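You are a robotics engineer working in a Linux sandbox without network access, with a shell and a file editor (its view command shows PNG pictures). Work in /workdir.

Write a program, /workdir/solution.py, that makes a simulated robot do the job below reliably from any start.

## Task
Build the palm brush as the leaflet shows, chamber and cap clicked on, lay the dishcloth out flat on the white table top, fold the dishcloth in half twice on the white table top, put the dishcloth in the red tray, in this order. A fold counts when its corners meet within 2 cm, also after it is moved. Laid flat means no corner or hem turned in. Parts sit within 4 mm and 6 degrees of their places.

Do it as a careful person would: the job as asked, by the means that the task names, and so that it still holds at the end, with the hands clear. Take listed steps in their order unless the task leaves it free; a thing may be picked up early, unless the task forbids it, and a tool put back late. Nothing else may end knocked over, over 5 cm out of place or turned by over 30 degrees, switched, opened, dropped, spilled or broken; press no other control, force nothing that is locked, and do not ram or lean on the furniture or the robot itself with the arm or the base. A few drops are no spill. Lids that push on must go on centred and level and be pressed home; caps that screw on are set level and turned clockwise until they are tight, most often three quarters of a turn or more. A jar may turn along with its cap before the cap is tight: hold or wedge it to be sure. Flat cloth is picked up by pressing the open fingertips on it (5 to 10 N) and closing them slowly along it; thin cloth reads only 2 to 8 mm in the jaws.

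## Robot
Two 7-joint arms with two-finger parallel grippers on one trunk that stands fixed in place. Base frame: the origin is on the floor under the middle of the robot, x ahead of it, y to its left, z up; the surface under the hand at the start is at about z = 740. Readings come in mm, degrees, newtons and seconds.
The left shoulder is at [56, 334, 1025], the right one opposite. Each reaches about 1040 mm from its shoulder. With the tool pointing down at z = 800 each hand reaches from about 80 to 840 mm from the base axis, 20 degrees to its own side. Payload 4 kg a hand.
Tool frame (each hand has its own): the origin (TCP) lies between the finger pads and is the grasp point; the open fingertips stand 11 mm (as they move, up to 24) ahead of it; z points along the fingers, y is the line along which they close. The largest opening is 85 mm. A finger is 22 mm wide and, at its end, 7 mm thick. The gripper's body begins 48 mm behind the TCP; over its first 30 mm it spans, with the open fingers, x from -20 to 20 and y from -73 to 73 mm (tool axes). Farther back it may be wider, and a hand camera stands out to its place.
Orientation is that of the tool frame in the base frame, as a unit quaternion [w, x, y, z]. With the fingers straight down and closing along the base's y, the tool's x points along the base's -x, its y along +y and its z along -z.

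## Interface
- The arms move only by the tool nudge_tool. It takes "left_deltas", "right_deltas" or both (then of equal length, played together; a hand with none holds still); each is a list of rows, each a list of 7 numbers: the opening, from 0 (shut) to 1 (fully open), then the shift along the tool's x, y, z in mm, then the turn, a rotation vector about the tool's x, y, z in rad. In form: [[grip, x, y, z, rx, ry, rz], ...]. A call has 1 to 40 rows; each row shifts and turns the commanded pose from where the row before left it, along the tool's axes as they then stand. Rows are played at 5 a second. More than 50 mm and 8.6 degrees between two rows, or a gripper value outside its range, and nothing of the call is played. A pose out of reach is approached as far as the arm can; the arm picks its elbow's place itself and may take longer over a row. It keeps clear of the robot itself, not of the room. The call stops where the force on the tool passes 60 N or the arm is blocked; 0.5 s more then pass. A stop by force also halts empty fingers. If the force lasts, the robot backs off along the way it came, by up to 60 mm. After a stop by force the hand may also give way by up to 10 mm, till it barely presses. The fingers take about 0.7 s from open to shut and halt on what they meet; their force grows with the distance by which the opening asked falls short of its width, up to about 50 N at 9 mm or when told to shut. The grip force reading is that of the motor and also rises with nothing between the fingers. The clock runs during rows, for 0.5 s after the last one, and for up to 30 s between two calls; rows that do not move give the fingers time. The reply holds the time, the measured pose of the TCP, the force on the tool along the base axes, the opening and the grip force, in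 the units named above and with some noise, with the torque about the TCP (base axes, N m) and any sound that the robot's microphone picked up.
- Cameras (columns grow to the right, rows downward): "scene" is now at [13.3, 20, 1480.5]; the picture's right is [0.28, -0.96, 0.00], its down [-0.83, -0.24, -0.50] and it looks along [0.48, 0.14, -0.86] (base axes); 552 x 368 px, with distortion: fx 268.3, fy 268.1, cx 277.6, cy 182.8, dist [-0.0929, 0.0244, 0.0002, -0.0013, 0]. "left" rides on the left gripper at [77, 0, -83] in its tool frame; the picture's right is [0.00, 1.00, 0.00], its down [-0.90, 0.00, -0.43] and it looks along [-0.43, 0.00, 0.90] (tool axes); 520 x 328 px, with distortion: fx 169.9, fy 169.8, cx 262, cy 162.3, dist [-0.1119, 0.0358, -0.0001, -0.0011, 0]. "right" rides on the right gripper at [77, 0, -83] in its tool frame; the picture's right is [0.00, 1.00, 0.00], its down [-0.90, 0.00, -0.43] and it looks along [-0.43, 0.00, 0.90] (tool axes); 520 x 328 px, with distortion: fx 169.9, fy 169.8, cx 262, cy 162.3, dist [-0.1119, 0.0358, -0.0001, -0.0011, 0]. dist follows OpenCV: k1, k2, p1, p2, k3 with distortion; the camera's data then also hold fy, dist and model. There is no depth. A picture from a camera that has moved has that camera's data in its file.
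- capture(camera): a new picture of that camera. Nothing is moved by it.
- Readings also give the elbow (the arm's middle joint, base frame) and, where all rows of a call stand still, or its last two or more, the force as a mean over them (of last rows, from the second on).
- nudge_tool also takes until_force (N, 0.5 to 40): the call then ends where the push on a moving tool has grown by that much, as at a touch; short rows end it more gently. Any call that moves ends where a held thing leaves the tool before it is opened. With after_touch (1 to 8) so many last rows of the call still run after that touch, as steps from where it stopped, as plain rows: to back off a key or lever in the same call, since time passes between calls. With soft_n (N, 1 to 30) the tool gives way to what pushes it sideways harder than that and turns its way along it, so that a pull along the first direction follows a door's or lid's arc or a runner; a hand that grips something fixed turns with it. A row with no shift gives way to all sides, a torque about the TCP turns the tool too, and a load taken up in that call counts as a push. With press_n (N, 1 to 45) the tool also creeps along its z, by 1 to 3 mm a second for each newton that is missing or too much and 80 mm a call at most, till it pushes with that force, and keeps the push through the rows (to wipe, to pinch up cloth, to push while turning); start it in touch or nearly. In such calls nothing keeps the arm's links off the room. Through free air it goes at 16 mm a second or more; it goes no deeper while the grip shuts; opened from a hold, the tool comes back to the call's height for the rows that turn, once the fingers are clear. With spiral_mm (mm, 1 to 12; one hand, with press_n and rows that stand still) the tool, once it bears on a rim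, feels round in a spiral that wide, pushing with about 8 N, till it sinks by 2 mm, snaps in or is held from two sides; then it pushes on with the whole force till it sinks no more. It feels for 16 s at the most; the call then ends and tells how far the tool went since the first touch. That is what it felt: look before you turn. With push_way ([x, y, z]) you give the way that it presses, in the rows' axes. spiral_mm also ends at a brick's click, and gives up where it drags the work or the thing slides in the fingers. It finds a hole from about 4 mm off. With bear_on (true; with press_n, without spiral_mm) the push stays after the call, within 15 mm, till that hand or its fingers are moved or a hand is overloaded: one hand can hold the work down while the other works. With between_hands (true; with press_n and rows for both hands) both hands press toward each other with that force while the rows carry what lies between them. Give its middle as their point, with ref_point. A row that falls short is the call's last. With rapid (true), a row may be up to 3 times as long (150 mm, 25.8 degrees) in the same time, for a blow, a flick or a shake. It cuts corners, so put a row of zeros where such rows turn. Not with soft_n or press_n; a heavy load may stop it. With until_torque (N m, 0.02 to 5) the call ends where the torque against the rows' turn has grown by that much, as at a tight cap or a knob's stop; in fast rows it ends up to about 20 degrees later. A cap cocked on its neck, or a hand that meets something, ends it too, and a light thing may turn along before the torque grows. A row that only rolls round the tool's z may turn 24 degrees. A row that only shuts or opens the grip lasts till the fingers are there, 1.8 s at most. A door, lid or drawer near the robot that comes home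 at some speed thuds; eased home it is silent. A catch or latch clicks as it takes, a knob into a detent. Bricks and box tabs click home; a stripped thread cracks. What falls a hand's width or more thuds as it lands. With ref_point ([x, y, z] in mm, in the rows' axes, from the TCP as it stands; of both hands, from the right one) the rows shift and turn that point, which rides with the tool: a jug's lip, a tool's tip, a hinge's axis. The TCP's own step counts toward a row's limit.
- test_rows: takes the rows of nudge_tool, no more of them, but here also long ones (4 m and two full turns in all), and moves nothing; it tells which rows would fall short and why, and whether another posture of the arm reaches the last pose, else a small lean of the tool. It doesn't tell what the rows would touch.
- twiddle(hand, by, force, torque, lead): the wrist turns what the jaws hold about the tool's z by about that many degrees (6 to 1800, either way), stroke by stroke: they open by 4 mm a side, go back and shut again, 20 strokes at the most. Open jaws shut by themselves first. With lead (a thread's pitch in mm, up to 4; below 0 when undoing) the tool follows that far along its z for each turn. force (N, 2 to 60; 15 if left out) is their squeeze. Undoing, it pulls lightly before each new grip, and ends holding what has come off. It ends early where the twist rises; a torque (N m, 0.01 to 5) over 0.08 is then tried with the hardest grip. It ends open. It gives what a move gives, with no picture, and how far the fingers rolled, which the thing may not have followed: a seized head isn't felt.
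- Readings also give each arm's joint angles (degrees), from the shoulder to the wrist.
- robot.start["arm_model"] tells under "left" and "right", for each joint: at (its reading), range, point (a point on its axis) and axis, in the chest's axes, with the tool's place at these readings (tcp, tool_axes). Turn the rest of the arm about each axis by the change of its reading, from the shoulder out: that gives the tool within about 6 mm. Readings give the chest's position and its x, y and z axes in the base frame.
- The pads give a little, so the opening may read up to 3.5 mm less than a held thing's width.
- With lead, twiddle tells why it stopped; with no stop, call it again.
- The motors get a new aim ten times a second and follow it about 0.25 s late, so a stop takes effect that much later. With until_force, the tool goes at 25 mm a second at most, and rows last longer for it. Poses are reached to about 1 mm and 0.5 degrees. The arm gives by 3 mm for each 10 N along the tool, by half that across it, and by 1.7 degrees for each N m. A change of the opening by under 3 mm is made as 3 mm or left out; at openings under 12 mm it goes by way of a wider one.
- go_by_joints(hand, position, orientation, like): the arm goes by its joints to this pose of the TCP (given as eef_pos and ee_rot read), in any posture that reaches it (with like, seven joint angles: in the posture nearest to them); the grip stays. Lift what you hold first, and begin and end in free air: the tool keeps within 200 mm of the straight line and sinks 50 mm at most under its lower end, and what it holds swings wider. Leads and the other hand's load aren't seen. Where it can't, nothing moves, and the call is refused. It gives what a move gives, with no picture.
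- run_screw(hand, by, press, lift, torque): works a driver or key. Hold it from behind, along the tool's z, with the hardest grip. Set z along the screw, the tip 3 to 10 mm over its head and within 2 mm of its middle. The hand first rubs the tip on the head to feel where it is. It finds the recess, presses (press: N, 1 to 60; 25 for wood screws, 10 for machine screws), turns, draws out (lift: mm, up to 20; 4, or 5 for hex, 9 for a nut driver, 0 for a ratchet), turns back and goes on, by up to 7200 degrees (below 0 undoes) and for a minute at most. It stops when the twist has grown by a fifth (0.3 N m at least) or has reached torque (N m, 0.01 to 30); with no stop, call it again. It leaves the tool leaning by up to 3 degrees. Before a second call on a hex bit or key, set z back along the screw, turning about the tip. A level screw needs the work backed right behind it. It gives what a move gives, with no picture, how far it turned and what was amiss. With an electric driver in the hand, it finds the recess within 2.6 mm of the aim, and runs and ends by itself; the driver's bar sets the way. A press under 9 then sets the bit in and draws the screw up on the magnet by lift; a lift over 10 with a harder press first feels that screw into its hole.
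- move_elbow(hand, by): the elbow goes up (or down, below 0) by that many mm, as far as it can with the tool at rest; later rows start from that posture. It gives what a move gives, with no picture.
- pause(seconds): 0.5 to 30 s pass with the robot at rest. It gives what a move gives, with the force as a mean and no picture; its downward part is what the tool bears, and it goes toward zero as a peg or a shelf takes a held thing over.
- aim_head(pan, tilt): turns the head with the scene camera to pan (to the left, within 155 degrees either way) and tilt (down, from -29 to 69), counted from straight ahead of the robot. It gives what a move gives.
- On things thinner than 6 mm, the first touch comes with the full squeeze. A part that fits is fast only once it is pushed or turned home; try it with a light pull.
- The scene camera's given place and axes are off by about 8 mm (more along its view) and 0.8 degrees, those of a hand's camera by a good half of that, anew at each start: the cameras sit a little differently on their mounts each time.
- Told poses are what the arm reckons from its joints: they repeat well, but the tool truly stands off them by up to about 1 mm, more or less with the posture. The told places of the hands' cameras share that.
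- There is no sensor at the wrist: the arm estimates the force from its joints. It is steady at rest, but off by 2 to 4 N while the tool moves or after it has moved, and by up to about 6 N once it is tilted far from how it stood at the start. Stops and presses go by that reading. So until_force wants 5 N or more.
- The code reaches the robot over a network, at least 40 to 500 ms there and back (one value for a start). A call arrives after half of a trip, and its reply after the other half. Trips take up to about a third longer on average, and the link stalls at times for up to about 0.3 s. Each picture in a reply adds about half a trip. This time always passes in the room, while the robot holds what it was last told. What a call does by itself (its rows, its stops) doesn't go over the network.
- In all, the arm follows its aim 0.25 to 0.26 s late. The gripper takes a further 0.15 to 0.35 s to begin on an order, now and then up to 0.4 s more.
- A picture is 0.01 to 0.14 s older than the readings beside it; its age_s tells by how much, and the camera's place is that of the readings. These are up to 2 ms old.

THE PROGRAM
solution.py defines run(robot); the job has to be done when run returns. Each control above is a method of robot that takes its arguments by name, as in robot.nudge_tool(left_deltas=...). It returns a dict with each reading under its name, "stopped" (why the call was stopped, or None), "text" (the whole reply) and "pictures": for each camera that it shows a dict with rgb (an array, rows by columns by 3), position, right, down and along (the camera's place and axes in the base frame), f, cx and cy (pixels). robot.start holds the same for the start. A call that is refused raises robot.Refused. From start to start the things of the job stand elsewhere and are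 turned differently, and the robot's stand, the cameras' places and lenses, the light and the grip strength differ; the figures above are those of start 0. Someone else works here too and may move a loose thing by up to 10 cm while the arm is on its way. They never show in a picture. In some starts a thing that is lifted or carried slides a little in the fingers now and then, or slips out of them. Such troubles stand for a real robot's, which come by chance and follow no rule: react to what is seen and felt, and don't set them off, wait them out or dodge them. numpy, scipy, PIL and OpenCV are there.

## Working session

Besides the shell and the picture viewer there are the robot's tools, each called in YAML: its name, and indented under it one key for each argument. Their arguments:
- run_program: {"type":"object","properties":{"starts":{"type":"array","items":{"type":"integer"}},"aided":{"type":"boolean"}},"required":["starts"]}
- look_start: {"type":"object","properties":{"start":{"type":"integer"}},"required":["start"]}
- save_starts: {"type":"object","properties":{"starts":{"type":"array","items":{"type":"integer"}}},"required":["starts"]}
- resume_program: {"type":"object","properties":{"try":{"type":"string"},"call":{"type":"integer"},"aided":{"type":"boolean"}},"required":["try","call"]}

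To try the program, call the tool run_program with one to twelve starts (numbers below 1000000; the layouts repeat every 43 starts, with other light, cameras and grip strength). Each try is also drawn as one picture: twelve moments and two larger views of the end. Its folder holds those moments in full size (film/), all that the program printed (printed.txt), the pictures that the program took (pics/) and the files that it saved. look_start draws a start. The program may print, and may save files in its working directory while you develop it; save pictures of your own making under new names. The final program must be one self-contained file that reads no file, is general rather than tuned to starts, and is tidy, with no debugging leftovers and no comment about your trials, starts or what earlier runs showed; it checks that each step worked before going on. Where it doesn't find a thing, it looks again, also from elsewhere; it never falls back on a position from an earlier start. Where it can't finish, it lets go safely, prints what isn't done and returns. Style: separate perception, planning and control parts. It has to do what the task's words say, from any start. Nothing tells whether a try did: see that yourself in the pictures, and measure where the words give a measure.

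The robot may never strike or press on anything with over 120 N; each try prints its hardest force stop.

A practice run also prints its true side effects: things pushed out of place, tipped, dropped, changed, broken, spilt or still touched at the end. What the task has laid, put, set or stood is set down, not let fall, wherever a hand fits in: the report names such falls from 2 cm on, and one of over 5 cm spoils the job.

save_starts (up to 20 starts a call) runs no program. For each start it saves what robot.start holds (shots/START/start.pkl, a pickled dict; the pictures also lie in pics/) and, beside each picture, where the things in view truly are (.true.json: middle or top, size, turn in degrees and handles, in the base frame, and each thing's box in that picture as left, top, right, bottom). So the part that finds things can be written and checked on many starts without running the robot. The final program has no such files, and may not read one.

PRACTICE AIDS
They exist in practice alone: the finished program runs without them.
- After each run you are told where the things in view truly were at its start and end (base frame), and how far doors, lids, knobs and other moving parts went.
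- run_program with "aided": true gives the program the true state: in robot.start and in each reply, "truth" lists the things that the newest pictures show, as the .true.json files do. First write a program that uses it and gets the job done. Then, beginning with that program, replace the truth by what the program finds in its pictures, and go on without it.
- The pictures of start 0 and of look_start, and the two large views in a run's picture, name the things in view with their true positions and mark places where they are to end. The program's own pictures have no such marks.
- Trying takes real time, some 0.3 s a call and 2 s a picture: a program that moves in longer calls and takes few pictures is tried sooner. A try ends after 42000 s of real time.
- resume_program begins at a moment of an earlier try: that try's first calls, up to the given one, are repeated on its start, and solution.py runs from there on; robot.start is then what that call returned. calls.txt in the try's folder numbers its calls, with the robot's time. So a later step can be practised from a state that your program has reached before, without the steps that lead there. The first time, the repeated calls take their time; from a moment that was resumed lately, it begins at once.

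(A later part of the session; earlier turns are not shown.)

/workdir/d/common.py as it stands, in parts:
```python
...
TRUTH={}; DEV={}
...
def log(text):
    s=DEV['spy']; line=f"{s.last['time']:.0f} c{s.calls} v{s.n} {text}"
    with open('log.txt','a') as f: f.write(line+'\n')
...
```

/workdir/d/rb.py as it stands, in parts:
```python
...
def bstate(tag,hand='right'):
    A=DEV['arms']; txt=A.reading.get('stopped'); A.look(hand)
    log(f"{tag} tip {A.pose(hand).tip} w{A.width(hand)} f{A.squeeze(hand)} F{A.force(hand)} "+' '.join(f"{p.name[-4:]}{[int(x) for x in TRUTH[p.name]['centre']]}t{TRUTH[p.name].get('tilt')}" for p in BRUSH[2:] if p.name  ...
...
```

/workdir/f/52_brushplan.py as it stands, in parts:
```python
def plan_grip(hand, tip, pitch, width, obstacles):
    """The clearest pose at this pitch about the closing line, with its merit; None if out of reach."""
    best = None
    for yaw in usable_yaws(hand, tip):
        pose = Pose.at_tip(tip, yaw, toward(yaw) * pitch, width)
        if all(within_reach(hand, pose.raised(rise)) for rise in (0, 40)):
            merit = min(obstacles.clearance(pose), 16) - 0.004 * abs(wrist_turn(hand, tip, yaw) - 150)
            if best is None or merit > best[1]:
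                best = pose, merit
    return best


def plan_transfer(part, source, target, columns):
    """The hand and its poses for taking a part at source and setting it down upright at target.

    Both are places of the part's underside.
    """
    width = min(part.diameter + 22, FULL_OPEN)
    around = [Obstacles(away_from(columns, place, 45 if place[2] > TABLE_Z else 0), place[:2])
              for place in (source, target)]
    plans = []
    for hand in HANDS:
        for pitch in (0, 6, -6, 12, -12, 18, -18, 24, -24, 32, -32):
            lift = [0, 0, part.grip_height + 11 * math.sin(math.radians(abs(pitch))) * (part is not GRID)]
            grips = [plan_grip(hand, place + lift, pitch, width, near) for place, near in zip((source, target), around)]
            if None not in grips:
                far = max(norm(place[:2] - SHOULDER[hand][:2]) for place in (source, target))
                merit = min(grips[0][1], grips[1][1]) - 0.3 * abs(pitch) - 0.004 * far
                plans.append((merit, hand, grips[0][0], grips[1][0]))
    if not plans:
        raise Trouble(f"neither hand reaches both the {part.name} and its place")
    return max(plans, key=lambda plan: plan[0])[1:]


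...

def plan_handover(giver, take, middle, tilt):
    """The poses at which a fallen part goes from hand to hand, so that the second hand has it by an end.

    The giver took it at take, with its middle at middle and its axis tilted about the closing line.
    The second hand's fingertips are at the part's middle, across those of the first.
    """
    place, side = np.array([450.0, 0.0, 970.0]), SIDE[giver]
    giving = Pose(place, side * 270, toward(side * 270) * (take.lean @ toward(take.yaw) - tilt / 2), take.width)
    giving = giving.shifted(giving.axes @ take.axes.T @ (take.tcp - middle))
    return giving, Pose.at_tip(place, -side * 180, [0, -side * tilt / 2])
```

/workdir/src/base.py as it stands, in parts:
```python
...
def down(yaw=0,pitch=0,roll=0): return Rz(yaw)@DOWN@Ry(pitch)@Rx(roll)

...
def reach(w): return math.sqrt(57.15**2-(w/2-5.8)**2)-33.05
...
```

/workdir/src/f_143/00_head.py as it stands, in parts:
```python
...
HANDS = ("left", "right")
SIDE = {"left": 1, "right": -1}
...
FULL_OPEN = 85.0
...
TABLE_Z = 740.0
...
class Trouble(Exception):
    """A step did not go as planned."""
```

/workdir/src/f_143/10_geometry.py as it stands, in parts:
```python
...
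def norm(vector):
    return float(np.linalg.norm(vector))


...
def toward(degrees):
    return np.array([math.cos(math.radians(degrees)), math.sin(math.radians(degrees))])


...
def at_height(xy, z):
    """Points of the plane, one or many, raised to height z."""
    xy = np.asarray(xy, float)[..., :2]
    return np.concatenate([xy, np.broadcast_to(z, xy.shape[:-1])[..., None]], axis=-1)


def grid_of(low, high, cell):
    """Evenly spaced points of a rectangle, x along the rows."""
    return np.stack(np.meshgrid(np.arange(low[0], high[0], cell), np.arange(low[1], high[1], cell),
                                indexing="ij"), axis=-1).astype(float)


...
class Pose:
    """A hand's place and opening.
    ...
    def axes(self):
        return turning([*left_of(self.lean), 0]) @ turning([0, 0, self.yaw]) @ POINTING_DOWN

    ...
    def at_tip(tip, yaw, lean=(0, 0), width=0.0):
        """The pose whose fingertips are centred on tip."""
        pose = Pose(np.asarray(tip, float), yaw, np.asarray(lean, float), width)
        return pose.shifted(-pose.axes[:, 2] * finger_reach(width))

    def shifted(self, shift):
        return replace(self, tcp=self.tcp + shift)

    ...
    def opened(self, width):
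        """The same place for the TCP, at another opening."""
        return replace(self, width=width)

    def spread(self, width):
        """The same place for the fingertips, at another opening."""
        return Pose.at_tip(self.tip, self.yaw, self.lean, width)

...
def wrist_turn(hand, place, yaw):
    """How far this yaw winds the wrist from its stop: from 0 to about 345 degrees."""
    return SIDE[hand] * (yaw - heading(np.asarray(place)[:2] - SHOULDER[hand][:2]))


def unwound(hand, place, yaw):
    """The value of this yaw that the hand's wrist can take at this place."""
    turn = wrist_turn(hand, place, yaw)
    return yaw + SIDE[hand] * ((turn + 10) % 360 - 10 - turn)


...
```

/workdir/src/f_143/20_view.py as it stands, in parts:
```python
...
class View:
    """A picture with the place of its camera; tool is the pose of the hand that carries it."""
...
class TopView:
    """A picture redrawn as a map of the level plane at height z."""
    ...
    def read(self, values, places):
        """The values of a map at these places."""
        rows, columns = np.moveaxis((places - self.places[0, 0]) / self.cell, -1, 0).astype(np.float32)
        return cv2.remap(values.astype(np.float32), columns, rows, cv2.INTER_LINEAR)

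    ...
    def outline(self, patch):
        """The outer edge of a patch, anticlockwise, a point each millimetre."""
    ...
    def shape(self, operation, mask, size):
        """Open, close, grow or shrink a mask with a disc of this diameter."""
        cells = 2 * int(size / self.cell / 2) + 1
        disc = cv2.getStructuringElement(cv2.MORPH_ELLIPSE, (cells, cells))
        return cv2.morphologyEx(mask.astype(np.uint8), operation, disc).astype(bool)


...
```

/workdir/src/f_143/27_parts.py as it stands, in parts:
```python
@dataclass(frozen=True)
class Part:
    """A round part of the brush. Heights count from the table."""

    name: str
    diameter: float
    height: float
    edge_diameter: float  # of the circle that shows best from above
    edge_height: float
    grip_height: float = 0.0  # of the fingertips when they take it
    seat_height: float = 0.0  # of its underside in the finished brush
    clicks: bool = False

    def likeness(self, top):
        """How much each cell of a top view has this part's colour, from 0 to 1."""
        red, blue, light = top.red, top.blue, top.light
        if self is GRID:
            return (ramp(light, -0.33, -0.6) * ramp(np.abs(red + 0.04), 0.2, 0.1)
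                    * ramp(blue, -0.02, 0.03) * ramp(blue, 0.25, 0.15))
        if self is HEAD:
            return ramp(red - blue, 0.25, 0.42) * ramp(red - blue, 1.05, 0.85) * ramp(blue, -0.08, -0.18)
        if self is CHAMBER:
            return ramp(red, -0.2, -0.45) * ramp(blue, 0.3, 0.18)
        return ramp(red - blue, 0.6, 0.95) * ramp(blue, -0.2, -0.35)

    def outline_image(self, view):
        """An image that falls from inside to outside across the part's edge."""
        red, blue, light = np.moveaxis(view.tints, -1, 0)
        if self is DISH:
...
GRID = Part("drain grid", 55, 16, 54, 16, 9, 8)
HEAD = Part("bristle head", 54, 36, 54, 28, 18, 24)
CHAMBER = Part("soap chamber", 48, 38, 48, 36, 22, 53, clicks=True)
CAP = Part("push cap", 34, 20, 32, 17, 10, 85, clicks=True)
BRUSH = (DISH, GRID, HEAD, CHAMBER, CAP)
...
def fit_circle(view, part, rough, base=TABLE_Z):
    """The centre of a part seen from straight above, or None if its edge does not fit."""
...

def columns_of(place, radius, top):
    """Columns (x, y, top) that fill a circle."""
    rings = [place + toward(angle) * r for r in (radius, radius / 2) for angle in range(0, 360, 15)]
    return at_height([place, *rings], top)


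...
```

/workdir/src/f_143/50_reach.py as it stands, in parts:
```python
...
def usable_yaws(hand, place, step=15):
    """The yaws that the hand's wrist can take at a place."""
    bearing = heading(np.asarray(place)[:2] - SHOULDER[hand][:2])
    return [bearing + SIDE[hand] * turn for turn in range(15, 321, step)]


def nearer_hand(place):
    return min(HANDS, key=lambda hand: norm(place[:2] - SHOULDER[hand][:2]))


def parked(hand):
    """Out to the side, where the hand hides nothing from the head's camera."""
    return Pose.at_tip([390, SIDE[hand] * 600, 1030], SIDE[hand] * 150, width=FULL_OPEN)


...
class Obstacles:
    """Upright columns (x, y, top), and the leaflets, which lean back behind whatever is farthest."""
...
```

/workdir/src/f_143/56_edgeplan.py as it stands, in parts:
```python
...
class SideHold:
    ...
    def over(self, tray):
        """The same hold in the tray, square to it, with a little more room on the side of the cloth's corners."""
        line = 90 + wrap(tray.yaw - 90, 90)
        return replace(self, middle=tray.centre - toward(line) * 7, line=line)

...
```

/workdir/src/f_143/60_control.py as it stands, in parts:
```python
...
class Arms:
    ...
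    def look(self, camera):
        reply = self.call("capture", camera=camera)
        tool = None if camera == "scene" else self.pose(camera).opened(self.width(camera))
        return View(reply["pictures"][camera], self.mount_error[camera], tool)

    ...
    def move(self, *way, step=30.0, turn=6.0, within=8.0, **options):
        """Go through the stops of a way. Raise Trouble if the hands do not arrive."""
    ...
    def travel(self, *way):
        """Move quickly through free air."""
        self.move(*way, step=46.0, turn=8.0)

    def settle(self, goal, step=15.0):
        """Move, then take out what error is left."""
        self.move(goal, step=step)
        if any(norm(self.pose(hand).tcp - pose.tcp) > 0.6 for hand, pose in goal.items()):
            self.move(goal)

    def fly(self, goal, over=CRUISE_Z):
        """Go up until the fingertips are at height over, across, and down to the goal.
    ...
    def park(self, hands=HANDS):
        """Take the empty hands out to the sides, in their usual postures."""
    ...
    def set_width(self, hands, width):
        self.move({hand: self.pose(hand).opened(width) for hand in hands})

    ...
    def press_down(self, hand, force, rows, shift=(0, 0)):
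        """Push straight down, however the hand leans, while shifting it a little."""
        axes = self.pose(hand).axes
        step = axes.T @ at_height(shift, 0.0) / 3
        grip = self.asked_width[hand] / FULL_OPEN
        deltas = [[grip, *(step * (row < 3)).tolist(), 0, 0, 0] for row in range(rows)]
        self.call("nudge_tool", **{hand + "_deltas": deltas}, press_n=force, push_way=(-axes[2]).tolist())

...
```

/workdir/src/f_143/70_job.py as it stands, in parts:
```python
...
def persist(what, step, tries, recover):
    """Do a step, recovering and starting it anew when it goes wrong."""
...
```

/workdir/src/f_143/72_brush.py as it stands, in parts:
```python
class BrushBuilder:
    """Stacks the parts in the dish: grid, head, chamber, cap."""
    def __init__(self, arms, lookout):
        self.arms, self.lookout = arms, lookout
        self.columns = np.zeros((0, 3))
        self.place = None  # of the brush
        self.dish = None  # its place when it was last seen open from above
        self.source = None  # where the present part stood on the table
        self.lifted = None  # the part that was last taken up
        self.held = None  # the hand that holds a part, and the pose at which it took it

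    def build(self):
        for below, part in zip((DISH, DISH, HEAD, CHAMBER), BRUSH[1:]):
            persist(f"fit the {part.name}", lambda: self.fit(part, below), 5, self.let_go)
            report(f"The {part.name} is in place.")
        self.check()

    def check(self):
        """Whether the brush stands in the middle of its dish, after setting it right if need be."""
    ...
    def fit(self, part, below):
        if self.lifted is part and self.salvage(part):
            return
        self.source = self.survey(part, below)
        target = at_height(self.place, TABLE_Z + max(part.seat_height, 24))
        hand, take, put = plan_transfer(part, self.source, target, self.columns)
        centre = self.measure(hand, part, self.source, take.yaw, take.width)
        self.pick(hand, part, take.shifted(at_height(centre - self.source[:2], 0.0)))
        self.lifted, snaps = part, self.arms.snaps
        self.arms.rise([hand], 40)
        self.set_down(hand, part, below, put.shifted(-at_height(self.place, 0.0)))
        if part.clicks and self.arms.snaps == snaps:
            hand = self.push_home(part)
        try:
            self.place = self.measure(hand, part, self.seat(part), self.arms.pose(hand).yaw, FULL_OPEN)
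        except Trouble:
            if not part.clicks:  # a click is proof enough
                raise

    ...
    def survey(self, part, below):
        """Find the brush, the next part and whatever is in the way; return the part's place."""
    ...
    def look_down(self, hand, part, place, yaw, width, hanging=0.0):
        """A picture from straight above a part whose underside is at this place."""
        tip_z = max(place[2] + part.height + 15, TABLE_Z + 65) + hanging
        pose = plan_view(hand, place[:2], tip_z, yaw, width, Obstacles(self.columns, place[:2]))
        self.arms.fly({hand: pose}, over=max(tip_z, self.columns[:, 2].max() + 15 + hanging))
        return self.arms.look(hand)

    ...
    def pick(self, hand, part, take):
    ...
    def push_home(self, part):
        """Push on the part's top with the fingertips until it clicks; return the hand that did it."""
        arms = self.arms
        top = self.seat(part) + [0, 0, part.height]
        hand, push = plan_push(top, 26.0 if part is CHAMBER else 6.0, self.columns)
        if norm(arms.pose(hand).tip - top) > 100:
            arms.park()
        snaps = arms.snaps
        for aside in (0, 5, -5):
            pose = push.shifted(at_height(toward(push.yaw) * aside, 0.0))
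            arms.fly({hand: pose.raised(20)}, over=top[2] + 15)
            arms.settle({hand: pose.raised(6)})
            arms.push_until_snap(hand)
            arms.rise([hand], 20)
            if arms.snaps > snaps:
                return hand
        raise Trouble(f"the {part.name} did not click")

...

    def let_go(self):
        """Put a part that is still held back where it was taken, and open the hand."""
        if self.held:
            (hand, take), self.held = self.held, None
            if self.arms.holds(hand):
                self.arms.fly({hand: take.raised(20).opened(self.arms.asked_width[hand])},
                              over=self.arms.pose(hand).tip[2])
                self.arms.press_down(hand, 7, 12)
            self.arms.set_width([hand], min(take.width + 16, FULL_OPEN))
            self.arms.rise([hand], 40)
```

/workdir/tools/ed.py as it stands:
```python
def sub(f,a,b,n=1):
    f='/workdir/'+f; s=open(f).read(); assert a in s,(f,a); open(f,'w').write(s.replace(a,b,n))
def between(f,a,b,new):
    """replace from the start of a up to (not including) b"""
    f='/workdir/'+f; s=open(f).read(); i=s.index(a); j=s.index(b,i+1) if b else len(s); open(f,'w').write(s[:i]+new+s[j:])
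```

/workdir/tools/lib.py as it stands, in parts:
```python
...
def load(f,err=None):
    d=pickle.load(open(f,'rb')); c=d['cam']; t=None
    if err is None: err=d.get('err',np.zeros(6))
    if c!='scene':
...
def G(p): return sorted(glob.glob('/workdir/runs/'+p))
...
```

View /workdir/v/a.png

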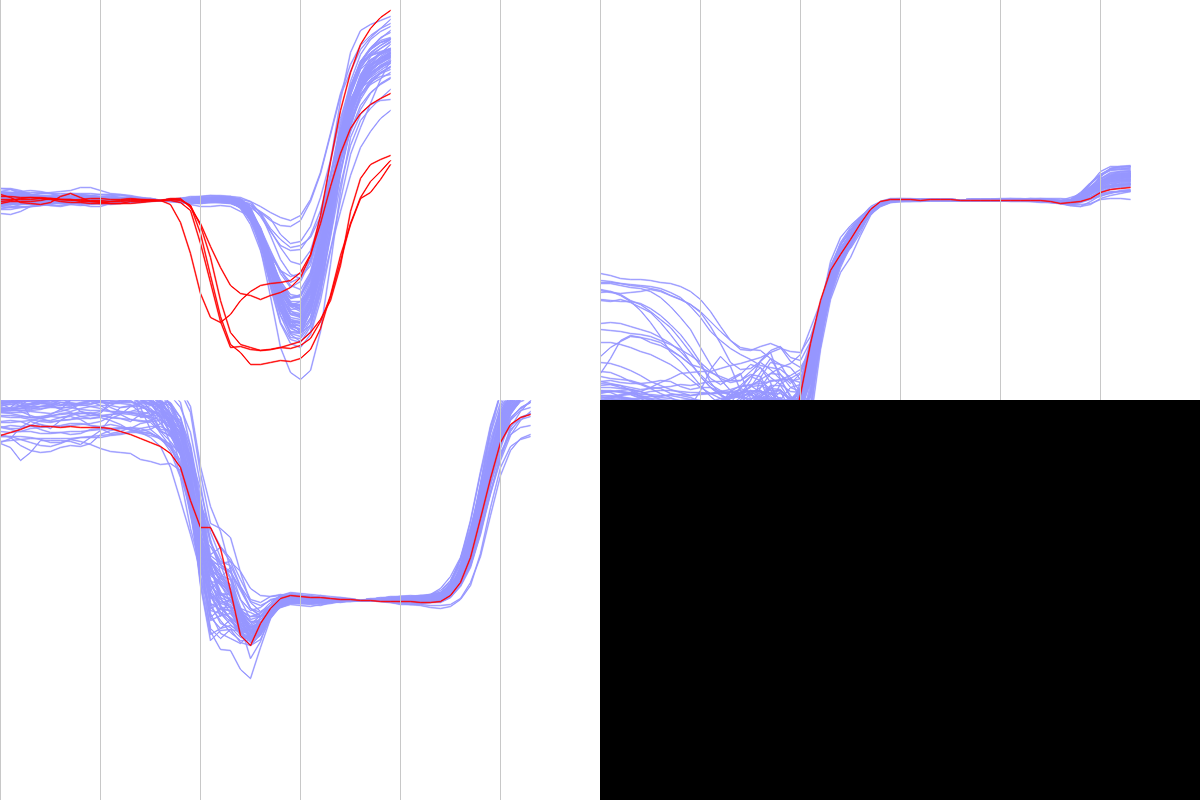

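```bash
cd /workdir && python - <<'P'
import sys; sys.path.insert(0,'tools')
from ed import *
sub('f/27_parts.py','''    clicks: bool = False
''','''    clicks: bool = False
    plain_ring: tuple = ()  # radii between which its top is plain, unlike its underside
''')
sub('f/27_parts.py','28, 18, 24)','28, 18, 24, plain_ring=(15, 20))')
sub('f/27_parts.py','10, 85, clicks=True)','10, 85, clicks=True, plain_ring=(8, 11.5))')
sub('f/27_parts.py','def columns_of(','''@dataclass(frozen=True)
class Fallen:
    """A part that lies on its side (tilt 90), with its axis at this heading, or upside down (tilt 180)."""

    middle: np.ndarray
    tilt: float
    axis: float = None


def find_fallen(view, part, rough):
    """How a part lies that is seen on the table from straight above; None unless it has fallen over."""
    top = TopView(view, TABLE_Z + part.diameter / 2, rough - 55, rough + 55, 1.0)
    patches = top.patches(top.shape(cv2.MORPH_CLOSE, (part.likeness(top) > 0.3) & top.seen, 9))
    if not patches or patches[0].sum() < 0.6 * part.diameter * part.height:
        return None
    ways = np.array([toward(angle) for angle in range(180)])
    extents = top.outline(patches[0]) @ ways.T
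    widths, middle = np.ptp(extents, axis=0), (extents.min(axis=0) + extents.max(axis=0)) @ ways / len(ways)
    if widths.min() < 0.82 * widths.max() and fit_circle(view, part, rough) is None:
        return Fallen(at_height(middle, TABLE_Z + part.diameter / 2), 90, widths.argmin())
    if part.plain_ring:
        inner, outer = top.read(top.light, middle + np.multiply.outer(part.plain_ring, np.vstack([ways, -ways])))
        if np.percentile(np.abs(inner - outer), 60) > 0.1:
            return Fallen(at_height(middle, TABLE_Z + part.height / 2), 180)
    return None


def columns_of(''')
between('f/52_brushplan.py','def plan_grip','        pose = Pose.at_tip(tip, yaw','''PITCHES = (0, 6, -6, 12, -12, 18, -18, 24, -24, 32, -32)


def plan_grip(hand, tip, pitch, width, obstacles, yaws=None):
    """The clearest pose at this pitch about the closing line, with its merit; None if out of reach."""
    best = None
    for yaw in yaws or usable_yaws(hand, tip):
''')
sub('f/52_brushplan.py','in (0, 6, -6, 12, -12, 18, -18, 24, -24, 32, -32):','in PITCHES:')
between('f/52_brushplan.py','def plan_handover',None,'''def plan_righting(part, fallen, columns):
    """The hands that stand a fallen part up, giver first, with their poses on the table and where they meet.

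    The taker comes along the part's axis, with its fingers across the giver's.
    """
    giver, taker = sorted(HANDS, key=lambda hand: hand != nearer_hand(fallen.middle))
    width, obstacles = part.diameter + 16, Obstacles(columns, fallen.middle[:2])
    tip = at_height(fallen.middle, TABLE_Z + (3 if fallen.tilt == 180 else part.diameter / 2 - 10))
    yaws = [unwound(giver, tip, fallen.axis + half) for half in (0, 180) if fallen.tilt == 90]
    yaws = [yaw for yaw in yaws if 5 < wrist_turn(giver, tip, yaw) < 335]
    grips = [plan_grip(giver, tip + [0, 0, 0.2 * abs(pitch)], pitch, width, obstacles, yaws) for pitch in PITCHES]
    if not any(grips):
        raise Trouble(f"the {part.name} is out of reach")
    take = max(filter(None, grips), key=lambda grip: grip[1] - 0.3 * norm(grip[0].lean))[0]

    places = grid_of((400, -60), (561, 161), 20.0).reshape(-1, 2)
    free = places[cKDTree(columns[:, :2]).query(places)[0].argmax()]
    put = plan_grip(taker, at_height(free, TABLE_Z + 8), 0, width, Obstacles(columns, free))[0]

    meeting, side, held = np.array([450.0, 0.0, 970.0]), SIDE[giver], take.spread(part.diameter)
    giving = Pose(meeting, side * 270, np.array([0, side * (fallen.tilt / 2 - take.lean @ toward(take.yaw))]))
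    giving = giving.shifted(giving.axes @ held.axes.T @ (held.tcp - fallen.middle)).opened(part.diameter - 9)
    taking = Pose.at_tip(meeting, -side * 180, [0, -side * fallen.tilt / 2], part.diameter)
    taking = taking.shifted(taking.axes[:, 2] * (part.height / 2 - 8)).opened(width)
    return {giver: take, taker: put}, {giver: giving, taker: taking}
''')
sub('f/72_brush.py','''        self.source = self.survey(part, below)
''','''        self.source = self.survey(part, below)
        if self.lifted is part and self.stand_up(part):
            raise Trouble(f"the {part.name} had fallen over")
''')
sub('f/72_brush.py','lambda: self.fit(part, below), 5,','lambda: self.fit(part, below), 8,')
sub('f/72_brush.py','''    def let_go(self):''','''    def stand_up(self, part):
        """If the part has fallen over, pass it from hand to hand to stand it on an end; return whether it had."""
        hand = nearer_hand(self.source)
        view = self.look_down(hand, part, self.source + [0, 0, 50], parked(hand).yaw, FULL_OPEN)
        fallen = find_fallen(view, part, self.source[:2])
        if fallen:
            on_table, meeting = plan_righting(part, fallen, self.columns)
            giver, taker = on_table
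            self.arms.park([taker])
            self.pick(giver, part, on_table[giver])
            self.hand_over(meeting)
            self.held = taker, on_table[taker].spread(part.diameter)
            self.arms.park([giver])
            self.let_go()
        return fallen is not None

    def hand_over(self, meeting):
        arms, (giver, taker) = self.arms, meeting

        def way_apart(hand):
            """This hand backs off, then both stand upright."""
            poses = {each: pose.opened(meeting[taker if each == hand else giver].width)
                     for each, pose in meeting.items()}
            return [{**poses, hand: poses[hand].shifted(-70 * poses[hand].axes[:, 2])},
                    {each: Pose.at_tip(pose.tip + [0, SIDE[each] * 130, 0], pose.yaw, width=pose.width)
                     for each, pose in poses.items()}]
        facing, upright = way_apart(taker)
        arms.fly(upright)
        arms.travel(facing)
        arms.settle(meeting, step=10.0)
        arms.set_width([taker], meeting[giver].width)
        arms.set_width([giver], meeting[taker].width)
        arms.move(*way_apart(giver), step=20.0, turn=8.0)

    def let_go(self):''')
P
cat > /tmp/e.py <<'P'
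exec(open('tools/lib.py').read())
import json
def png(n):
    j=json.load(open(f'runs/143_start130/pics/{n}.json')); j['rgb']=cv2.imread(f'runs/143_start130/pics/{n}.png')[:,:,::-1]; return View(j,np.zeros(6))
T=pickle.load(open('/tmp/tops.pkl','rb')); P={p.name:p for p in BRUSH}
_p=np.percentile; last=[]
def pc(a,q,**k):
    r=_p(a,q,**k)
    if q==60: last.append(r)
    return r
np.percentile=pc
for p in BRUSH[1:]:
    last.clear(); R=[(f,find_fallen(load(f),p,np.array(c[:2])+np.random.uniform(-6,6,2))) for n,f,c in T if n==p.name]
    print(p.name,len(R),[(f,r.tilt) for f,r in R if r],np.sort(last)[-4:])
for n in('139_right','156_left','183_right'):
    v=png(n); print(find_fallen(v,CAP,v.position[:2]),last[-1])
for r,b,p,part in [('144',20,[634,91],CAP),('145',7,[560,18],CHAMBER),('145',21,[531,149],GRID),('145',35,[549,39],CHAMBER),('145',42,[624,-86],HEAD)]:
    print(part.name,p,find_fallen(load(G(f'{r}_start27/v{b:03d}_*')[0]),part,np.array(p,float)),last[-1])
for t in HANDS:
    print([tuple(p) for p in grid_of((400, -60), (561, 161), 20.0).reshape(-1, 2) if plan_grip(t,at_height(p,748.),0,70,Obstacles([],p)) is None])
P
python /tmp/e.py
```

```text
drain grid 59 [('runs/133_start99/v016_right.pkl', 90)] []
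bristle head 60 [('runs/121_start62/v018_left.pkl', 180), ('runs/121_start63/v018_right.pkl', 180), ('runs/121_start66/v018_left.pkl', 180), ('runs/121_start68/v018_left.pkl', 180), ('runs/121_start69/v018_right.pkl', 180), ('runs/121_start73/v018_right.pkl', 180), ('runs/127_start72/v018_left.pkl', 180), ('runs/127_start74/v018_left.pkl', 180), ('runs/127_start75/v018_left.pkl', 180), ('runs/127_start77/v018_left.pkl', 180), ('runs/127_start78/v018_right.pkl', 180), ('runs/129_start81/v024_right.pkl', 180), ('runs/129_start83/v018_left.pkl', 180), ('runs/129_start85/v018_left.pkl', 180), ('runs/129_start89/v018_left.pkl', 180), ('runs/129_start90/v018_left.pkl', 180), ('runs/133_start100/v018_right.pkl', 180), ('runs/133_start92/v020_left.pkl', 180), ('runs/133_start94/v018_right.pkl', 180), ('runs/133_start99/v020_right.pkl', 180), ('runs/137_start105/v018_left.pkl', 180), ('runs/137_start106/v020_right.pkl', 180), ('runs/137_start110/v020_left.pkl', 180), ('runs/138_start112/v018_right.pkl', 180)] [0.12 0.12 0.13 0.14]
soap chamber 57 [] []
push cap 57 [] [0.02 0.02 0.02 0.02]
Fallen(middle=array([497.4 , -56.11, 750.  ]), tilt=180, axis=None) 0.29802856
Fallen(middle=array([497.19, -46.1 , 750.  ]), tilt=180, axis=None) 0.2367423
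Fallen(middle=array([496.18, -54.18, 750.  ]), tilt=180, axis=None) 0.29079676
push cap [634, 91] Fallen(middle=array([633.28,  91.79, 750.  ]), tilt=180, axis=None) 0.20205541
soap chamber [560, 18] None 0.20205541
drain grid [531, 149] None 0.20205541
soap chamber [549, 39] Fallen(middle=array([547.32,  39.63, 764.  ]), tilt=90, axis=np.int64(158)) 0.20205541
bristle head [624, -86] Fallen(middle=array([617.58, -92.56, 767.  ]), tilt=90, axis=np.int64(22)) 0.20205541
[]
[]
```

```bash
cd /workdir && python - <<'P'
import sys; sys.path.insert(0,'tools')
from ed import *
sub('f/27_parts.py','plain_ring=(15, 20)','plain_ring=(17, 20)')
sub('f/27_parts.py','and fit_circle(view, part, rough) is None:','and all(fit_circle(view, part, at) is None for at in (rough, middle)):')
P
python /tmp/e.py | head -4 | cut -c1-300; cp d/v.py d/flipx.py; cat > d/v.py <<'P'
SRC='145'
_ff=find_fallen
def find_fallen(v,p,r):
    f=_ff(v,p,r); t=TRUTH[p.name]; log(f"  fallen? {f and (f.middle,f.tilt,f.axis)} truth {np.array(t['centre'])} t{t.get('tilt')}"); return f
_fit=BrushBuilder.fit
def fit(s,part,below):
    if s.place is None: s.survey(part,below)
    s.lifted=part; _fit(s,part,below)
BrushBuilder.fit=fit
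def experiment(B):
    B.build(); bstate('end')
P
./mk rb v; tail -1 runs/145_start27/calls.txt
```

```text
drain grid 59 [] []
bristle head 60 [] [0.06 0.07 0.07 0.08]
soap chamber 57 [] []
push cap 57 [] [0.02 0.02 0.02 0.03]
245 592.4 s capture
```

resume_program:
  try: "145_start27"
  call: 245
  aided: true

```text
start 27: the program ran to its end; ended at 1019 s after 213 calls; force stops 0; side effects: none; picture: runs/146_start27/film.png
truly, at the start (base frame, mm): drip dish middle [586.0, 307.0, 756.0], turned 157.0 degrees; drain grid middle [555.0, 148.0, 748.0], turned 34.0 degrees; bristle head middle [580.0, -83.0, 758.0], turned -71.0 degrees; soap chamber middle [673.0, -64.0, 759.0], turned 173.0 degrees; push cap middle [639.0, 84.0, 750.0], turned 35.0 degrees; dishcloth middle [572.0, -280.0, 760.0], its own corners [[528.0, -221.0, 741.0], [527.0, -333.0, 741.0], [617.0, -345.0, 741.0], [595.0, -170.0, 741.0]], 29% lying open; white table top top [610.0, 150.0, 740.0], turned 90.0 degrees; set tray top [370.0, 0.0, 744.0], turned -69.0 degrees; sandal soap middle [455.0, 315.0, 749.0], turned -81.0 degrees; rose soap middle [370.0, 315.0, 749.0], turned -95.0 degrees; sampler box right back ear middle [511.0, 414.0, 741.0], turned to 0.0 degrees (shut 90.0, open 0.0); sampler box right side middle [422.0, 414.0, 741.0], turned to -0.0 degrees (shut 90.0, open 0.0); sampler box right front ear middle [332.0, 414.0, 741.0], turned to -0.0 degrees (shut 90.0, open 0.0); sampler box right lid wing middle [598.0, 425.0, 741.0], turned to 0.0 degrees (shut 90.0, open 0.0); red tray middle [370.0, 0.0, 754.0], turned -69.0 degrees; sampler box back wall middle [511.0, 520.0, 741.0], turned to -0.0 degrees (shut 90.0, open 0.0)
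truly, at the end (base frame, mm): 
truly, parts that move: sampler box right back ear turns from 90 (shut) to 0 (open) degrees: 0 at the start, 0 to 0 on the way, 0 at the end; sampler box right side turns from 90 (shut) to 0 (open) degrees: -0 at the start, -0 to -0 on the way, -0 at the end; sampler box right front ear turns from 90 (shut) to 0 (open) degrees: -0 at the start, -0 to -0 on the way, -0 at the end; sampler box right lid wing turns from 90 (shut) to 0 (open) degrees: 0 at the start, 0 to 0 on the way, 0 at the end; sampler box back wall turns from 90 (shut) to 0 (open) degrees: -0 at the start, -0 to -0 on the way, -0 at the end; sampler box left side turns from 90 (shut) to 0 (open) degrees: -0 at the start, -0 to -0 on the way, -0 at the end; sampler box left front ear turns from 90 (shut) to 0 (open) degrees: -0 at the start, -0 to -0 on the way, -0 at the end; sampler box front wall turns from 90 (shut) to 0 (open) degrees: -0 at the start, -0 to -0 on the way, -0 at the end
```

```bash
cd /workdir && cat runs/146_start27/log.txt | cut -c1-200
```

```text
610 c8 v4   fallen? None truth [531. 149. 748.] t180
638 c24 v6 fit the drain grid: the drain grid did not go in
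664 c35 v9   fallen? None truth [529. 144. 748.] t180
690 c49 v11 fit the drain grid: the drain grid did not go in
718 c60 v14   fallen? None truth [526. 141. 748.] t180
746 c76 v16 fit the drain grid: the drain grid did not go in
772 c87 v19   fallen? None truth [522. 136. 748.] t180
798 c102 v21 fit the drain grid: the drain grid did not go in
822 c113 v24   fallen? None truth [519. 133. 748.] t180
850 c129 v26 fit the drain grid: the drain grid did not go in
875 c140 v29   fallen? None truth [514. 129. 748.] t180
903 c156 v31 fit the drain grid: the drain grid did not go in
928 c167 v34   fallen? None truth [509. 126. 748.] t180
957 c183 v36 fit the drain grid: the drain grid did not go in
982 c194 v39   fallen? None truth [504. 123. 748.] t180
1009 c209 v41 fit the drain grid: the drain grid did not go in
1018 c213 v41 trouble could not fit the drain grid
```

```bash
cd /workdir && python -c "
import pickle,glob
print(pickle.load(open(sorted(glob.glob('runs/146_start27/v*_left.pkl'))[-1],'rb'))['err'])" && sed -i "s/    B.build(); bstate('end')/    B.lookout.calibrate('left'); B.build(); B.arms.park(); B.arms.look('scene')/" d/v.py && ./mk rb v
```

```text
[0. 0. 0. 0. 0. 0.]
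```

resume_program:
  try: "145_start27"
  call: 245
  aided: true

```text
start 27: the program ran to its end; ended at 1821 s after 606 calls; force stops 0; side effects: none; picture: runs/147_start27/film.png
truly, at the start (base frame, mm): drip dish middle [586.0, 307.0, 756.0], turned 157.0 degrees; drain grid middle [555.0, 148.0, 748.0], turned 34.0 degrees; bristle head middle [580.0, -83.0, 758.0], turned -71.0 degrees; soap chamber middle [673.0, -64.0, 759.0], turned 173.0 degrees; push cap middle [639.0, 84.0, 750.0], turned 35.0 degrees; dishcloth middle [572.0, -280.0, 760.0], its own corners [[528.0, -221.0, 741.0], [527.0, -333.0, 741.0], [617.0, -345.0, 741.0], [595.0, -170.0, 741.0]], 29% lying open; white table top top [610.0, 150.0, 740.0], turned 90.0 degrees; set tray top [370.0, 0.0, 744.0], turned -69.0 degrees; sandal soap middle [455.0, 315.0, 749.0], turned -81.0 degrees; rose soap middle [370.0, 315.0, 749.0], turned -95.0 degrees; sampler box right back ear middle [511.0, 414.0, 741.0], turned to 0.0 degrees (shut 90.0, open 0.0); sampler box right side middle [422.0, 414.0, 741.0], turned to -0.0 degrees (shut 90.0, open 0.0); sampler box right front ear middle [332.0, 414.0, 741.0], turned to -0.0 degrees (shut 90.0, open 0.0); sampler box right lid wing middle [598.0, 425.0, 741.0], turned to 0.0 degrees (shut 90.0, open 0.0); red tray middle [370.0, 0.0, 754.0], turned -69.0 degrees; sampler box back wall middle [511.0, 520.0, 741.0], turned to -0.0 degrees (shut 90.0, open 0.0)
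truly, at the end (base frame, mm): drip dish middle [610.0, 304.0, 756.0], turned 157.0 degrees; bristle head middle [613.0, 305.0, 782.0], turned -168.0 degrees; soap chamber middle [613.0, 305.0, 812.0], turned 72.0 degrees; push cap middle [499.0, -155.0, 757.0], turned 54.0 degrees; dishcloth middle [572.0, -280.0, 760.0], its own corners [[528.0, -221.0, 741.0], [527.0, -333.0, 741.0], [617.0, -345.0, 741.0], [595.0, -170.0, 741.0]], 29% lying open; white table top top [610.0, 150.0, 740.0], turned 90.0 degrees; set tray top [370.0, 0.0, 744.0], turned -69.0 degrees; sampler box right lid wing middle [598.0, 425.0, 741.0], turned to 0.0 degrees (shut 90.0, open 0.0); sandal soap middle [455.0, 315.0, 749.0], turned -81.0 degrees; sampler box right back ear middle [511.0, 414.0, 741.0], turned to 0.0 degrees (shut 90.0, open 0.0); sampler box lid middle [595.0, 520.0, 741.0], turned to -0.0 degrees (shut 90.0, open 0.0); sampler box right side middle [422.0, 414.0, 741.0], turned to -0.0 degrees (shut 90.0, open 0.0); sampler box lid flap middle [675.0, 520.0, 741.0], turned to 0.0 degrees (shut 90.0, open 0.0); rose soap middle [370.0, 315.0, 749.0], turned -95.0 degrees; sampler box back wall middle [511.0, 520.0, 741.0], turned to -0.0 degrees (shut 90.0, open 0.0); sampler box middle [422.0, 520.0, 741.0], turned -90.0 degrees
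truly, parts that move: sampler box right back ear turns from 90 (shut) to 0 (open) degrees: 0 at the start, 0 to 0 on the way, 0 at the end; sampler box right side turns from 90 (shut) to 0 (open) degrees: -0 at the start, -0 to -0 on the way, -0 at the end; sampler box right front ear turns from 90 (shut) to 0 (open) degrees: -0 at the start, -0 to -0 on the way, -0 at the end; sampler box right lid wing turns from 90 (shut) to 0 (open) degrees: 0 at the start, 0 to 0 on the way, 0 at the end; sampler box back wall turns from 90 (shut) to 0 (open) degrees: -0 at the start, -0 to -0 on the way, -0 at the end; sampler box left side turns from 90 (shut) to 0 (open) degrees: -0 at the start, -0 to -0 on the way, -0 at the end; sampler box front wall turns from 90 (shut) to 0 (open) degrees: -0 at the start, -0 to -0 on the way, -0 at the end; sampler box wall top turns from 90 (shut) to 0 (open) degrees: -0 at the start, -0 to -0 on the way, -0 at the end
```

```bash
cd /workdir && cat runs/147_start27/log.txt | cut -c1-200
```

```text
626 c12 v5   by joints m l [-81,32,-70,86,30,83,41]>[-66,21,-38,86,13,77,57]
640 c20 v10   fallen? None truth [531. 149. 748.] t180
671 c38 v13 The drain grid is in place.
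688 c45 v16   fallen? (array([619.4, -86.5, 767. ]), 90, np.int64(23)) truth [624. -86. 767.] t87
734 c63 v16 fit the bristle head: the bristle head had fallen over
752 c70 v19   fallen? (array([541.1, 160.8, 758. ]), 180, None) truth [541. 160. 758.] t180
791 c84 v19   by joints m l [-80,31,-67,86,29,83,42]>[-55,19,-23,86,7,76,62]
803 c88 v19 fit the bristle head: the bristle head had fallen over
820 c95 v22   fallen? None truth [542. 159. 758.] t0
850 c113 v25 The bristle head is in place.
866 c120 v28   fallen? (array([548.5,  39.7, 764. ]), 90, np.int64(158)) truth [549.  39. 763.] t90
910 c138 v28 fit the soap chamber: the soap chamber had fallen over
927 c145 v31   fallen? None truth [562. 138. 763.] t180
975 c171 v33   ! ['stopped in row 2 (left hand): the held thing left the tool; the commanded pose is now the measured one']
998 c183 v33   ! ['stopped in row 2 (left hand): the held thing left the tool; the commanded pose is now the measured one']
1021 c195 v33   ! ['stopped in row 2 (left hand): the held thing left the tool; the commanded pose is now the measured one']
1022 c196 v33 fit the soap chamber: the soap chamber did not click
1060 c214 v36   fallen? None truth [565. 142. 759.] t180
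1109 c241 v38   ! ['stopped in row 2 (left hand): the held thing left the tool; the commanded pose is now the measured one']
1130 c252 v38   ! ['stopped in row 2 (left hand): the held thing left the tool; the commanded pose is now the measured one']
1152 c264 v38   ! ['stopped in row 2 (left hand): the held thing left the tool; the commanded pose is now the measured one']
1153 c265 v38 fit the soap chamber: the soap chamber did not click
1190 c283 v41   fallen? None truth [565. 142. 759.] t180
1240 c310 v43   ! ['stopped in row 2 (left hand): the held thing left the tool; the commanded pose is now the measured one']
1262 c321 v43   ! ['stopped in row 2 (left hand): the held thing left the tool; the commanded pose is now the measured one']
1285 c333 v43   ! ['stopped in row 2 (left hand): the held thing left the tool; the commanded pose is now the measured one']
1286 c334 v43 fit the soap chamber: the soap chamber did not click
1324 c352 v46   fallen? None truth [568. 143. 759.] t180
1372 c377 v48   ! ['stopped in row 2 (left hand): the held thing left the tool; the commanded pose is now the measured one']
1395 c389 v48   ! ['stopped in row 2 (left hand): the held thing left the tool; the commanded pose is now the measured one']
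1418 c400 v48   ! ['stopped in row 2 (left hand): the held thing left the tool; the commanded pose is now the measured one']
1419 c401 v48 fit the soap chamber: the soap chamber did not click
1459 c420 v51   fallen? None truth [569. 142. 759.] t180
1532 c458 v53   ! ['stopped in row 2 (left hand): the held thing left the tool; the commanded pose is now the measured one']
1555 c470 v53 fit the soap chamber: the soap chamber did not click
1595 c489 v56   fallen? None truth [571. 142. 759.] t180
1643 c515 v58   ! ['stopped in row 2 (left hand): the held thing left the tool; the commanded pose is now the measured one']
1664 c526 v58   ! ['stopped in row 2 (left hand): the held thing left the tool; the commanded pose is now the measured one']
1687 c538 v58   ! ['stopped in row 2 (left hand): the held thing left the tool; the commanded pose is now the measured one']
1689 c539 v58 fit the soap chamber: the soap chamber did not click
1726 c557 v61   fallen? None truth [573. 142. 759.] t180
1775 c582 v63   ! ['stopped in row 5 (left hand): the held thing left the tool; the commanded pose is now the measured one']
1798 c594 v63   ! ['stopped in row 2 (left hand): the held thing left the tool; the commanded pose is now the measured one']
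1819 c605 v63   ! ['stopped in row 1 (left hand): the held thing left the tool; the commanded pose is now the measured one']
1820 c606 v63 fit the soap chamber: the soap chamber did not click
1820 c606 v63 trouble could not fit the soap chamber
```

```bash
cd /workdir && python - <<'P'
import sys; sys.path.insert(0,'tools')
from ed import *
sub('f/27_parts.py','''def find_fallen(view, part, rough):
    """How a part lies that is seen on the table from straight above; None unless it has fallen over."""''','''def find_fallen(view, part, rough, inverted):
    """How a part lies that is seen on the table from straight above; None unless it has fallen over.

    If its two ends look alike, inverted tells whether to take it as upside down.
    """''')
between('f/27_parts.py','        if np.percentile(np.abs(inner - outer)','def columns_of','''        inverted = np.percentile(np.abs(inner - outer), 60) > 0.12
    return Fallen(at_height(middle, TABLE_Z + part.height / 2), 180) if inverted else None


''')
sub('f/72_brush.py','''        self.held = None  # the hand''','''        self.dropped = None  # the part that last slipped out of the fingers
        self.inverted = False  # whether it would not click since, and so may be upside down
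        self.held = None  # the hand''')
sub('f/72_brush.py','''        raise Trouble(f"the {part.name} did not click")''','''        self.inverted = self.dropped is part
        raise Trouble(f"the {part.name} did not click")''')
sub('f/72_brush.py','''        fallen = find_fallen(view, part, self.source[:2])
''','''        fallen, self.inverted = find_fallen(view, part, self.source[:2], self.inverted), False
''')
sub('f/72_brush.py','''                self.arms.press_down(hand, 7, 12)
            self.arms.set_width''','''                self.arms.press_down(hand, 7, 12)
            else:
                self.dropped = self.lifted
            self.arms.set_width''')
sub('d/v.py','def find_fallen(v,p,r):\n    f=_ff(v,p,r)','def find_fallen(v,p,*r):\n    f=_ff(v,p,*r)')
sub('d/v.py',"SRC='145'","SRC='147'")
between('d/v.py','def experiment',None,'''def experiment(B):
    B.dropped=CHAMBER; B.dish=np.array([586.,307.])
    for below,part in((HEAD,CHAMBER),(CHAMBER,CAP)): persist(f"fit the {part.name}", lambda: B.fit(part, below), 5, B.let_go); log('ok')
    B.check(); B.arms.park(); B.arms.look('scene')
''')
P
./mk rb v
```

```text
(no output)
```

resume_program:
  try: "147_start27"
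  call: 383
  aided: true

```text
start 27: the program crashed; ended at 928 s after 8 calls; force stops 0; side effects: none; picture: runs/148_start27/film.png
truly, at the start (base frame, mm): drip dish middle [586.0, 307.0, 756.0], turned 157.0 degrees; drain grid middle [555.0, 148.0, 748.0], turned 34.0 degrees; bristle head middle [580.0, -83.0, 758.0], turned -71.0 degrees; soap chamber middle [673.0, -64.0, 759.0], turned 173.0 degrees; push cap middle [639.0, 84.0, 750.0], turned 35.0 degrees; dishcloth middle [572.0, -280.0, 760.0], its own corners [[528.0, -221.0, 741.0], [527.0, -333.0, 741.0], [617.0, -345.0, 741.0], [595.0, -170.0, 741.0]], 29% lying open; white table top top [610.0, 150.0, 740.0], turned 90.0 degrees; set tray top [370.0, 0.0, 744.0], turned -69.0 degrees; sandal soap middle [455.0, 315.0, 749.0], turned -81.0 degrees; rose soap middle [370.0, 315.0, 749.0], turned -95.0 degrees; sampler box right back ear middle [511.0, 414.0, 741.0], turned to 0.0 degrees (shut 90.0, open 0.0); sampler box right side middle [422.0, 414.0, 741.0], turned to -0.0 degrees (shut 90.0, open 0.0); sampler box right front ear middle [332.0, 414.0, 741.0], turned to -0.0 degrees (shut 90.0, open 0.0); sampler box right lid wing middle [598.0, 425.0, 741.0], turned to 0.0 degrees (shut 90.0, open 0.0); red tray middle [370.0, 0.0, 754.0], turned -69.0 degrees; sampler box back wall middle [511.0, 520.0, 741.0], turned to -0.0 degrees (shut 90.0, open 0.0)
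truly, at the end (base frame, mm): 
truly, parts that move: sampler box right back ear turns from 90 (shut) to 0 (open) degrees: 0 at the start, 0 to 0 on the way, 0 at the end; sampler box right side turns from 90 (shut) to 0 (open) degrees: -0 at the start, -0 to -0 on the way, -0 at the end; sampler box right front ear turns from 90 (shut) to 0 (open) degrees: -0 at the start, -0 to -0 on the way, -0 at the end; sampler box right lid wing turns from 90 (shut) to 0 (open) degrees: 0 at the start, 0 to 0 on the way, 0 at the end; sampler box back wall turns from 90 (shut) to 0 (open) degrees: -0 at the start, -0 to -0 on the way, -0 at the end; sampler box left side turns from 90 (shut) to 0 (open) degrees: -0 at the start, -0 to -0 on the way, -0 at the end; sampler box front wall turns from 90 (shut) to 0 (open) degrees: -0 at the start, -0 to -0 on the way, -0 at the end; sampler box wall top turns from 90 (shut) to 0 (open) degrees: -0 at the start, -0 to -0 on the way, -0 at the end
Traceback (most recent call last):
  File "solution.py", line 2474, in run
    try: experiment(B)
         ~~~~~~~~~~^^^
  File "solution.py", line 2488, in experiment
    for below,part in((HEAD,CHAMBER),(CHAMBER,CAP)): persist(f"fit the {part.name}", lambda: B.fit(part, below), 5, B.let_go); log('ok')
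                                                     ~~~~~~~^^^^^^^^^^^^^^^^^^^^^^^^^^^^^^^^^^^^^^^^^^^^^^^^^^^^^^^^^^^^^^^^^
  File "solution.py", line 1778, in persist
    return step()
  File "solution.py", line 2488, in <lambda>
    for below,part in((HEAD,CHAMBER),(CHAMBER,CAP)): persist(f"fit the {part.name}", lambda: B.fit(part, below), 5, B.let_go); log('ok')
                                                                                             ~~~~~^^^^^^^^^^^^^
  File "solution.py", line 2484, in fit
    s.lifted=part; _fit(s,part,below)
                   ~~~~^^^^^^^^^^^^^^
  File "solution.py", line 1884, in fit
    if self.lifted is part and self.stand_up(part):
                               ~~~~~~~~~~~~~^^^^^^
  File "solution.py", line 2060, in stand_up
    fallen, self.inverted = find_fallen(view, part, self.source[:2], self.inverted), False
                            ~~~~~~~~~~~^^^^^^^^^^^^^^^^^^^^^^^^^^^^^^^^^^^^^^^^^^^^
  File "solution.py", line 2480, in find_fallen
    f=_ff(v,p,*r); t=TRUTH[p.name]; log(f"  fallen? {f and (f.middle,f.tilt,f.axis)} truth {np.array(t['centre'])} t{t.get('tilt')}"); return f
                     ~~~~~^^^^^^^^
KeyError: 'soap chamber'
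```

```bash
cd /workdir && cat runs/148_start27/log.txt | cut -c1-160
```

```text
cat: runs/148_start27/log.txt: No such file or directory
```

```bash
cd /workdir && sed -i "s/t=TRUTH\[p.name\]; log/t=TRUTH.get(p.name,{'centre':0}); log/" d/v.py && ./mk rb v
```

```text
(no output)
```

resume_program:
  try: "147_start27"
  call: 383
  aided: true

```text
start 27: the program ran to its end; ended at 1404 s after 231 calls; force stops 0; side effects: none; picture: runs/149_start27/film.png
truly, at the start (base frame, mm): drip dish middle [586.0, 307.0, 756.0], turned 157.0 degrees; drain grid middle [555.0, 148.0, 748.0], turned 34.0 degrees; bristle head middle [580.0, -83.0, 758.0], turned -71.0 degrees; soap chamber middle [673.0, -64.0, 759.0], turned 173.0 degrees; push cap middle [639.0, 84.0, 750.0], turned 35.0 degrees; dishcloth middle [572.0, -280.0, 760.0], its own corners [[528.0, -221.0, 741.0], [527.0, -333.0, 741.0], [617.0, -345.0, 741.0], [595.0, -170.0, 741.0]], 29% lying open; white table top top [610.0, 150.0, 740.0], turned 90.0 degrees; set tray top [370.0, 0.0, 744.0], turned -69.0 degrees; sandal soap middle [455.0, 315.0, 749.0], turned -81.0 degrees; rose soap middle [370.0, 315.0, 749.0], turned -95.0 degrees; sampler box right back ear middle [511.0, 414.0, 741.0], turned to 0.0 degrees (shut 90.0, open 0.0); sampler box right side middle [422.0, 414.0, 741.0], turned to -0.0 degrees (shut 90.0, open 0.0); sampler box right front ear middle [332.0, 414.0, 741.0], turned to -0.0 degrees (shut 90.0, open 0.0); sampler box right lid wing middle [598.0, 425.0, 741.0], turned to 0.0 degrees (shut 90.0, open 0.0); red tray middle [370.0, 0.0, 754.0], turned -69.0 degrees; sampler box back wall middle [511.0, 520.0, 741.0], turned to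 -0.0 degrees (shut 90.0, open 0.0)
truly, at the end (base frame, mm): drip dish middle [590.0, 306.0, 756.0], turned 157.0 degrees; bristle head middle [589.0, 307.0, 782.0], turned -167.0 degrees; soap chamber middle [589.0, 307.0, 812.0], turned -105.0 degrees; push cap middle [589.0, 307.0, 835.0], turned -12.0 degrees; dishcloth middle [572.0, -280.0, 760.0], its own corners [[528.0, -221.0, 741.0], [527.0, -333.0, 741.0], [617.0, -345.0, 741.0], [595.0, -170.0, 741.0]], 29% lying open; white table top top [610.0, 150.0, 740.0], turned 90.0 degrees; set tray top [370.0, 0.0, 744.0], turned -69.0 degrees; sampler box left side middle [422.0, 626.0, 741.0], turned to -0.0 degrees (shut 90.0, open 0.0); sampler box left front ear middle [332.0, 626.0, 741.0], turned to -0.0 degrees (shut 90.0, open 0.0); sampler box middle [422.0, 520.0, 741.0], turned -90.0 degrees; sampler box front wall middle [333.0, 520.0, 741.0], turned to -0.0 degrees (shut 90.0, open 0.0); neem soap middle [415.0, 725.0, 749.0], turned -88.0 degrees; sampler box wall top middle [305.0, 520.0, 741.0], turned to -0.0 degrees (shut 90.0, open 0.0); lemon soap middle [330.0, 725.0, 749.0], turned -102.0 degrees; sampler box left back ear middle [511.0, 626.0, 741.0], turned to 0.0 degrees (shut 90.0, open 0.0); sampler box inner wall middle [277.0, 520.0, 741.0], turned to -0.0 degrees (shut 90.0, open 0.0)
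truly, parts that move: sampler box right back ear turns from 90 (shut) to 0 (open) degrees: 0 at the start, 0 to 0 on the way, 0 at the end; sampler box right side turns from 90 (shut) to 0 (open) degrees: -0 at the start, -0 to -0 on the way, -0 at the end; sampler box right front ear turns from 90 (shut) to 0 (open) degrees: -0 at the start, -0 to -0 on the way, -0 at the end; sampler box right lid wing turns from 90 (shut) to 0 (open) degrees: 0 at the start, 0 to 0 on the way, 0 at the end; sampler box back wall turns from 90 (shut) to 0 (open) degrees: -0 at the start, -0 to -0 on the way, -0 at the end; sampler box lid turns from 90 (shut) to 0 (open) degrees: -0 at the start, -0 to -0 on the way, -0 at the end; sampler box lid flap turns from 90 (shut) to 0 (open) degrees: 0 at the start, 0 to 0 on the way, 0 at the end; sampler box left side turns from 90 (shut) to 0 (open) degrees: -0 at the start, -0 to -0 on the way, -0 at the end
```

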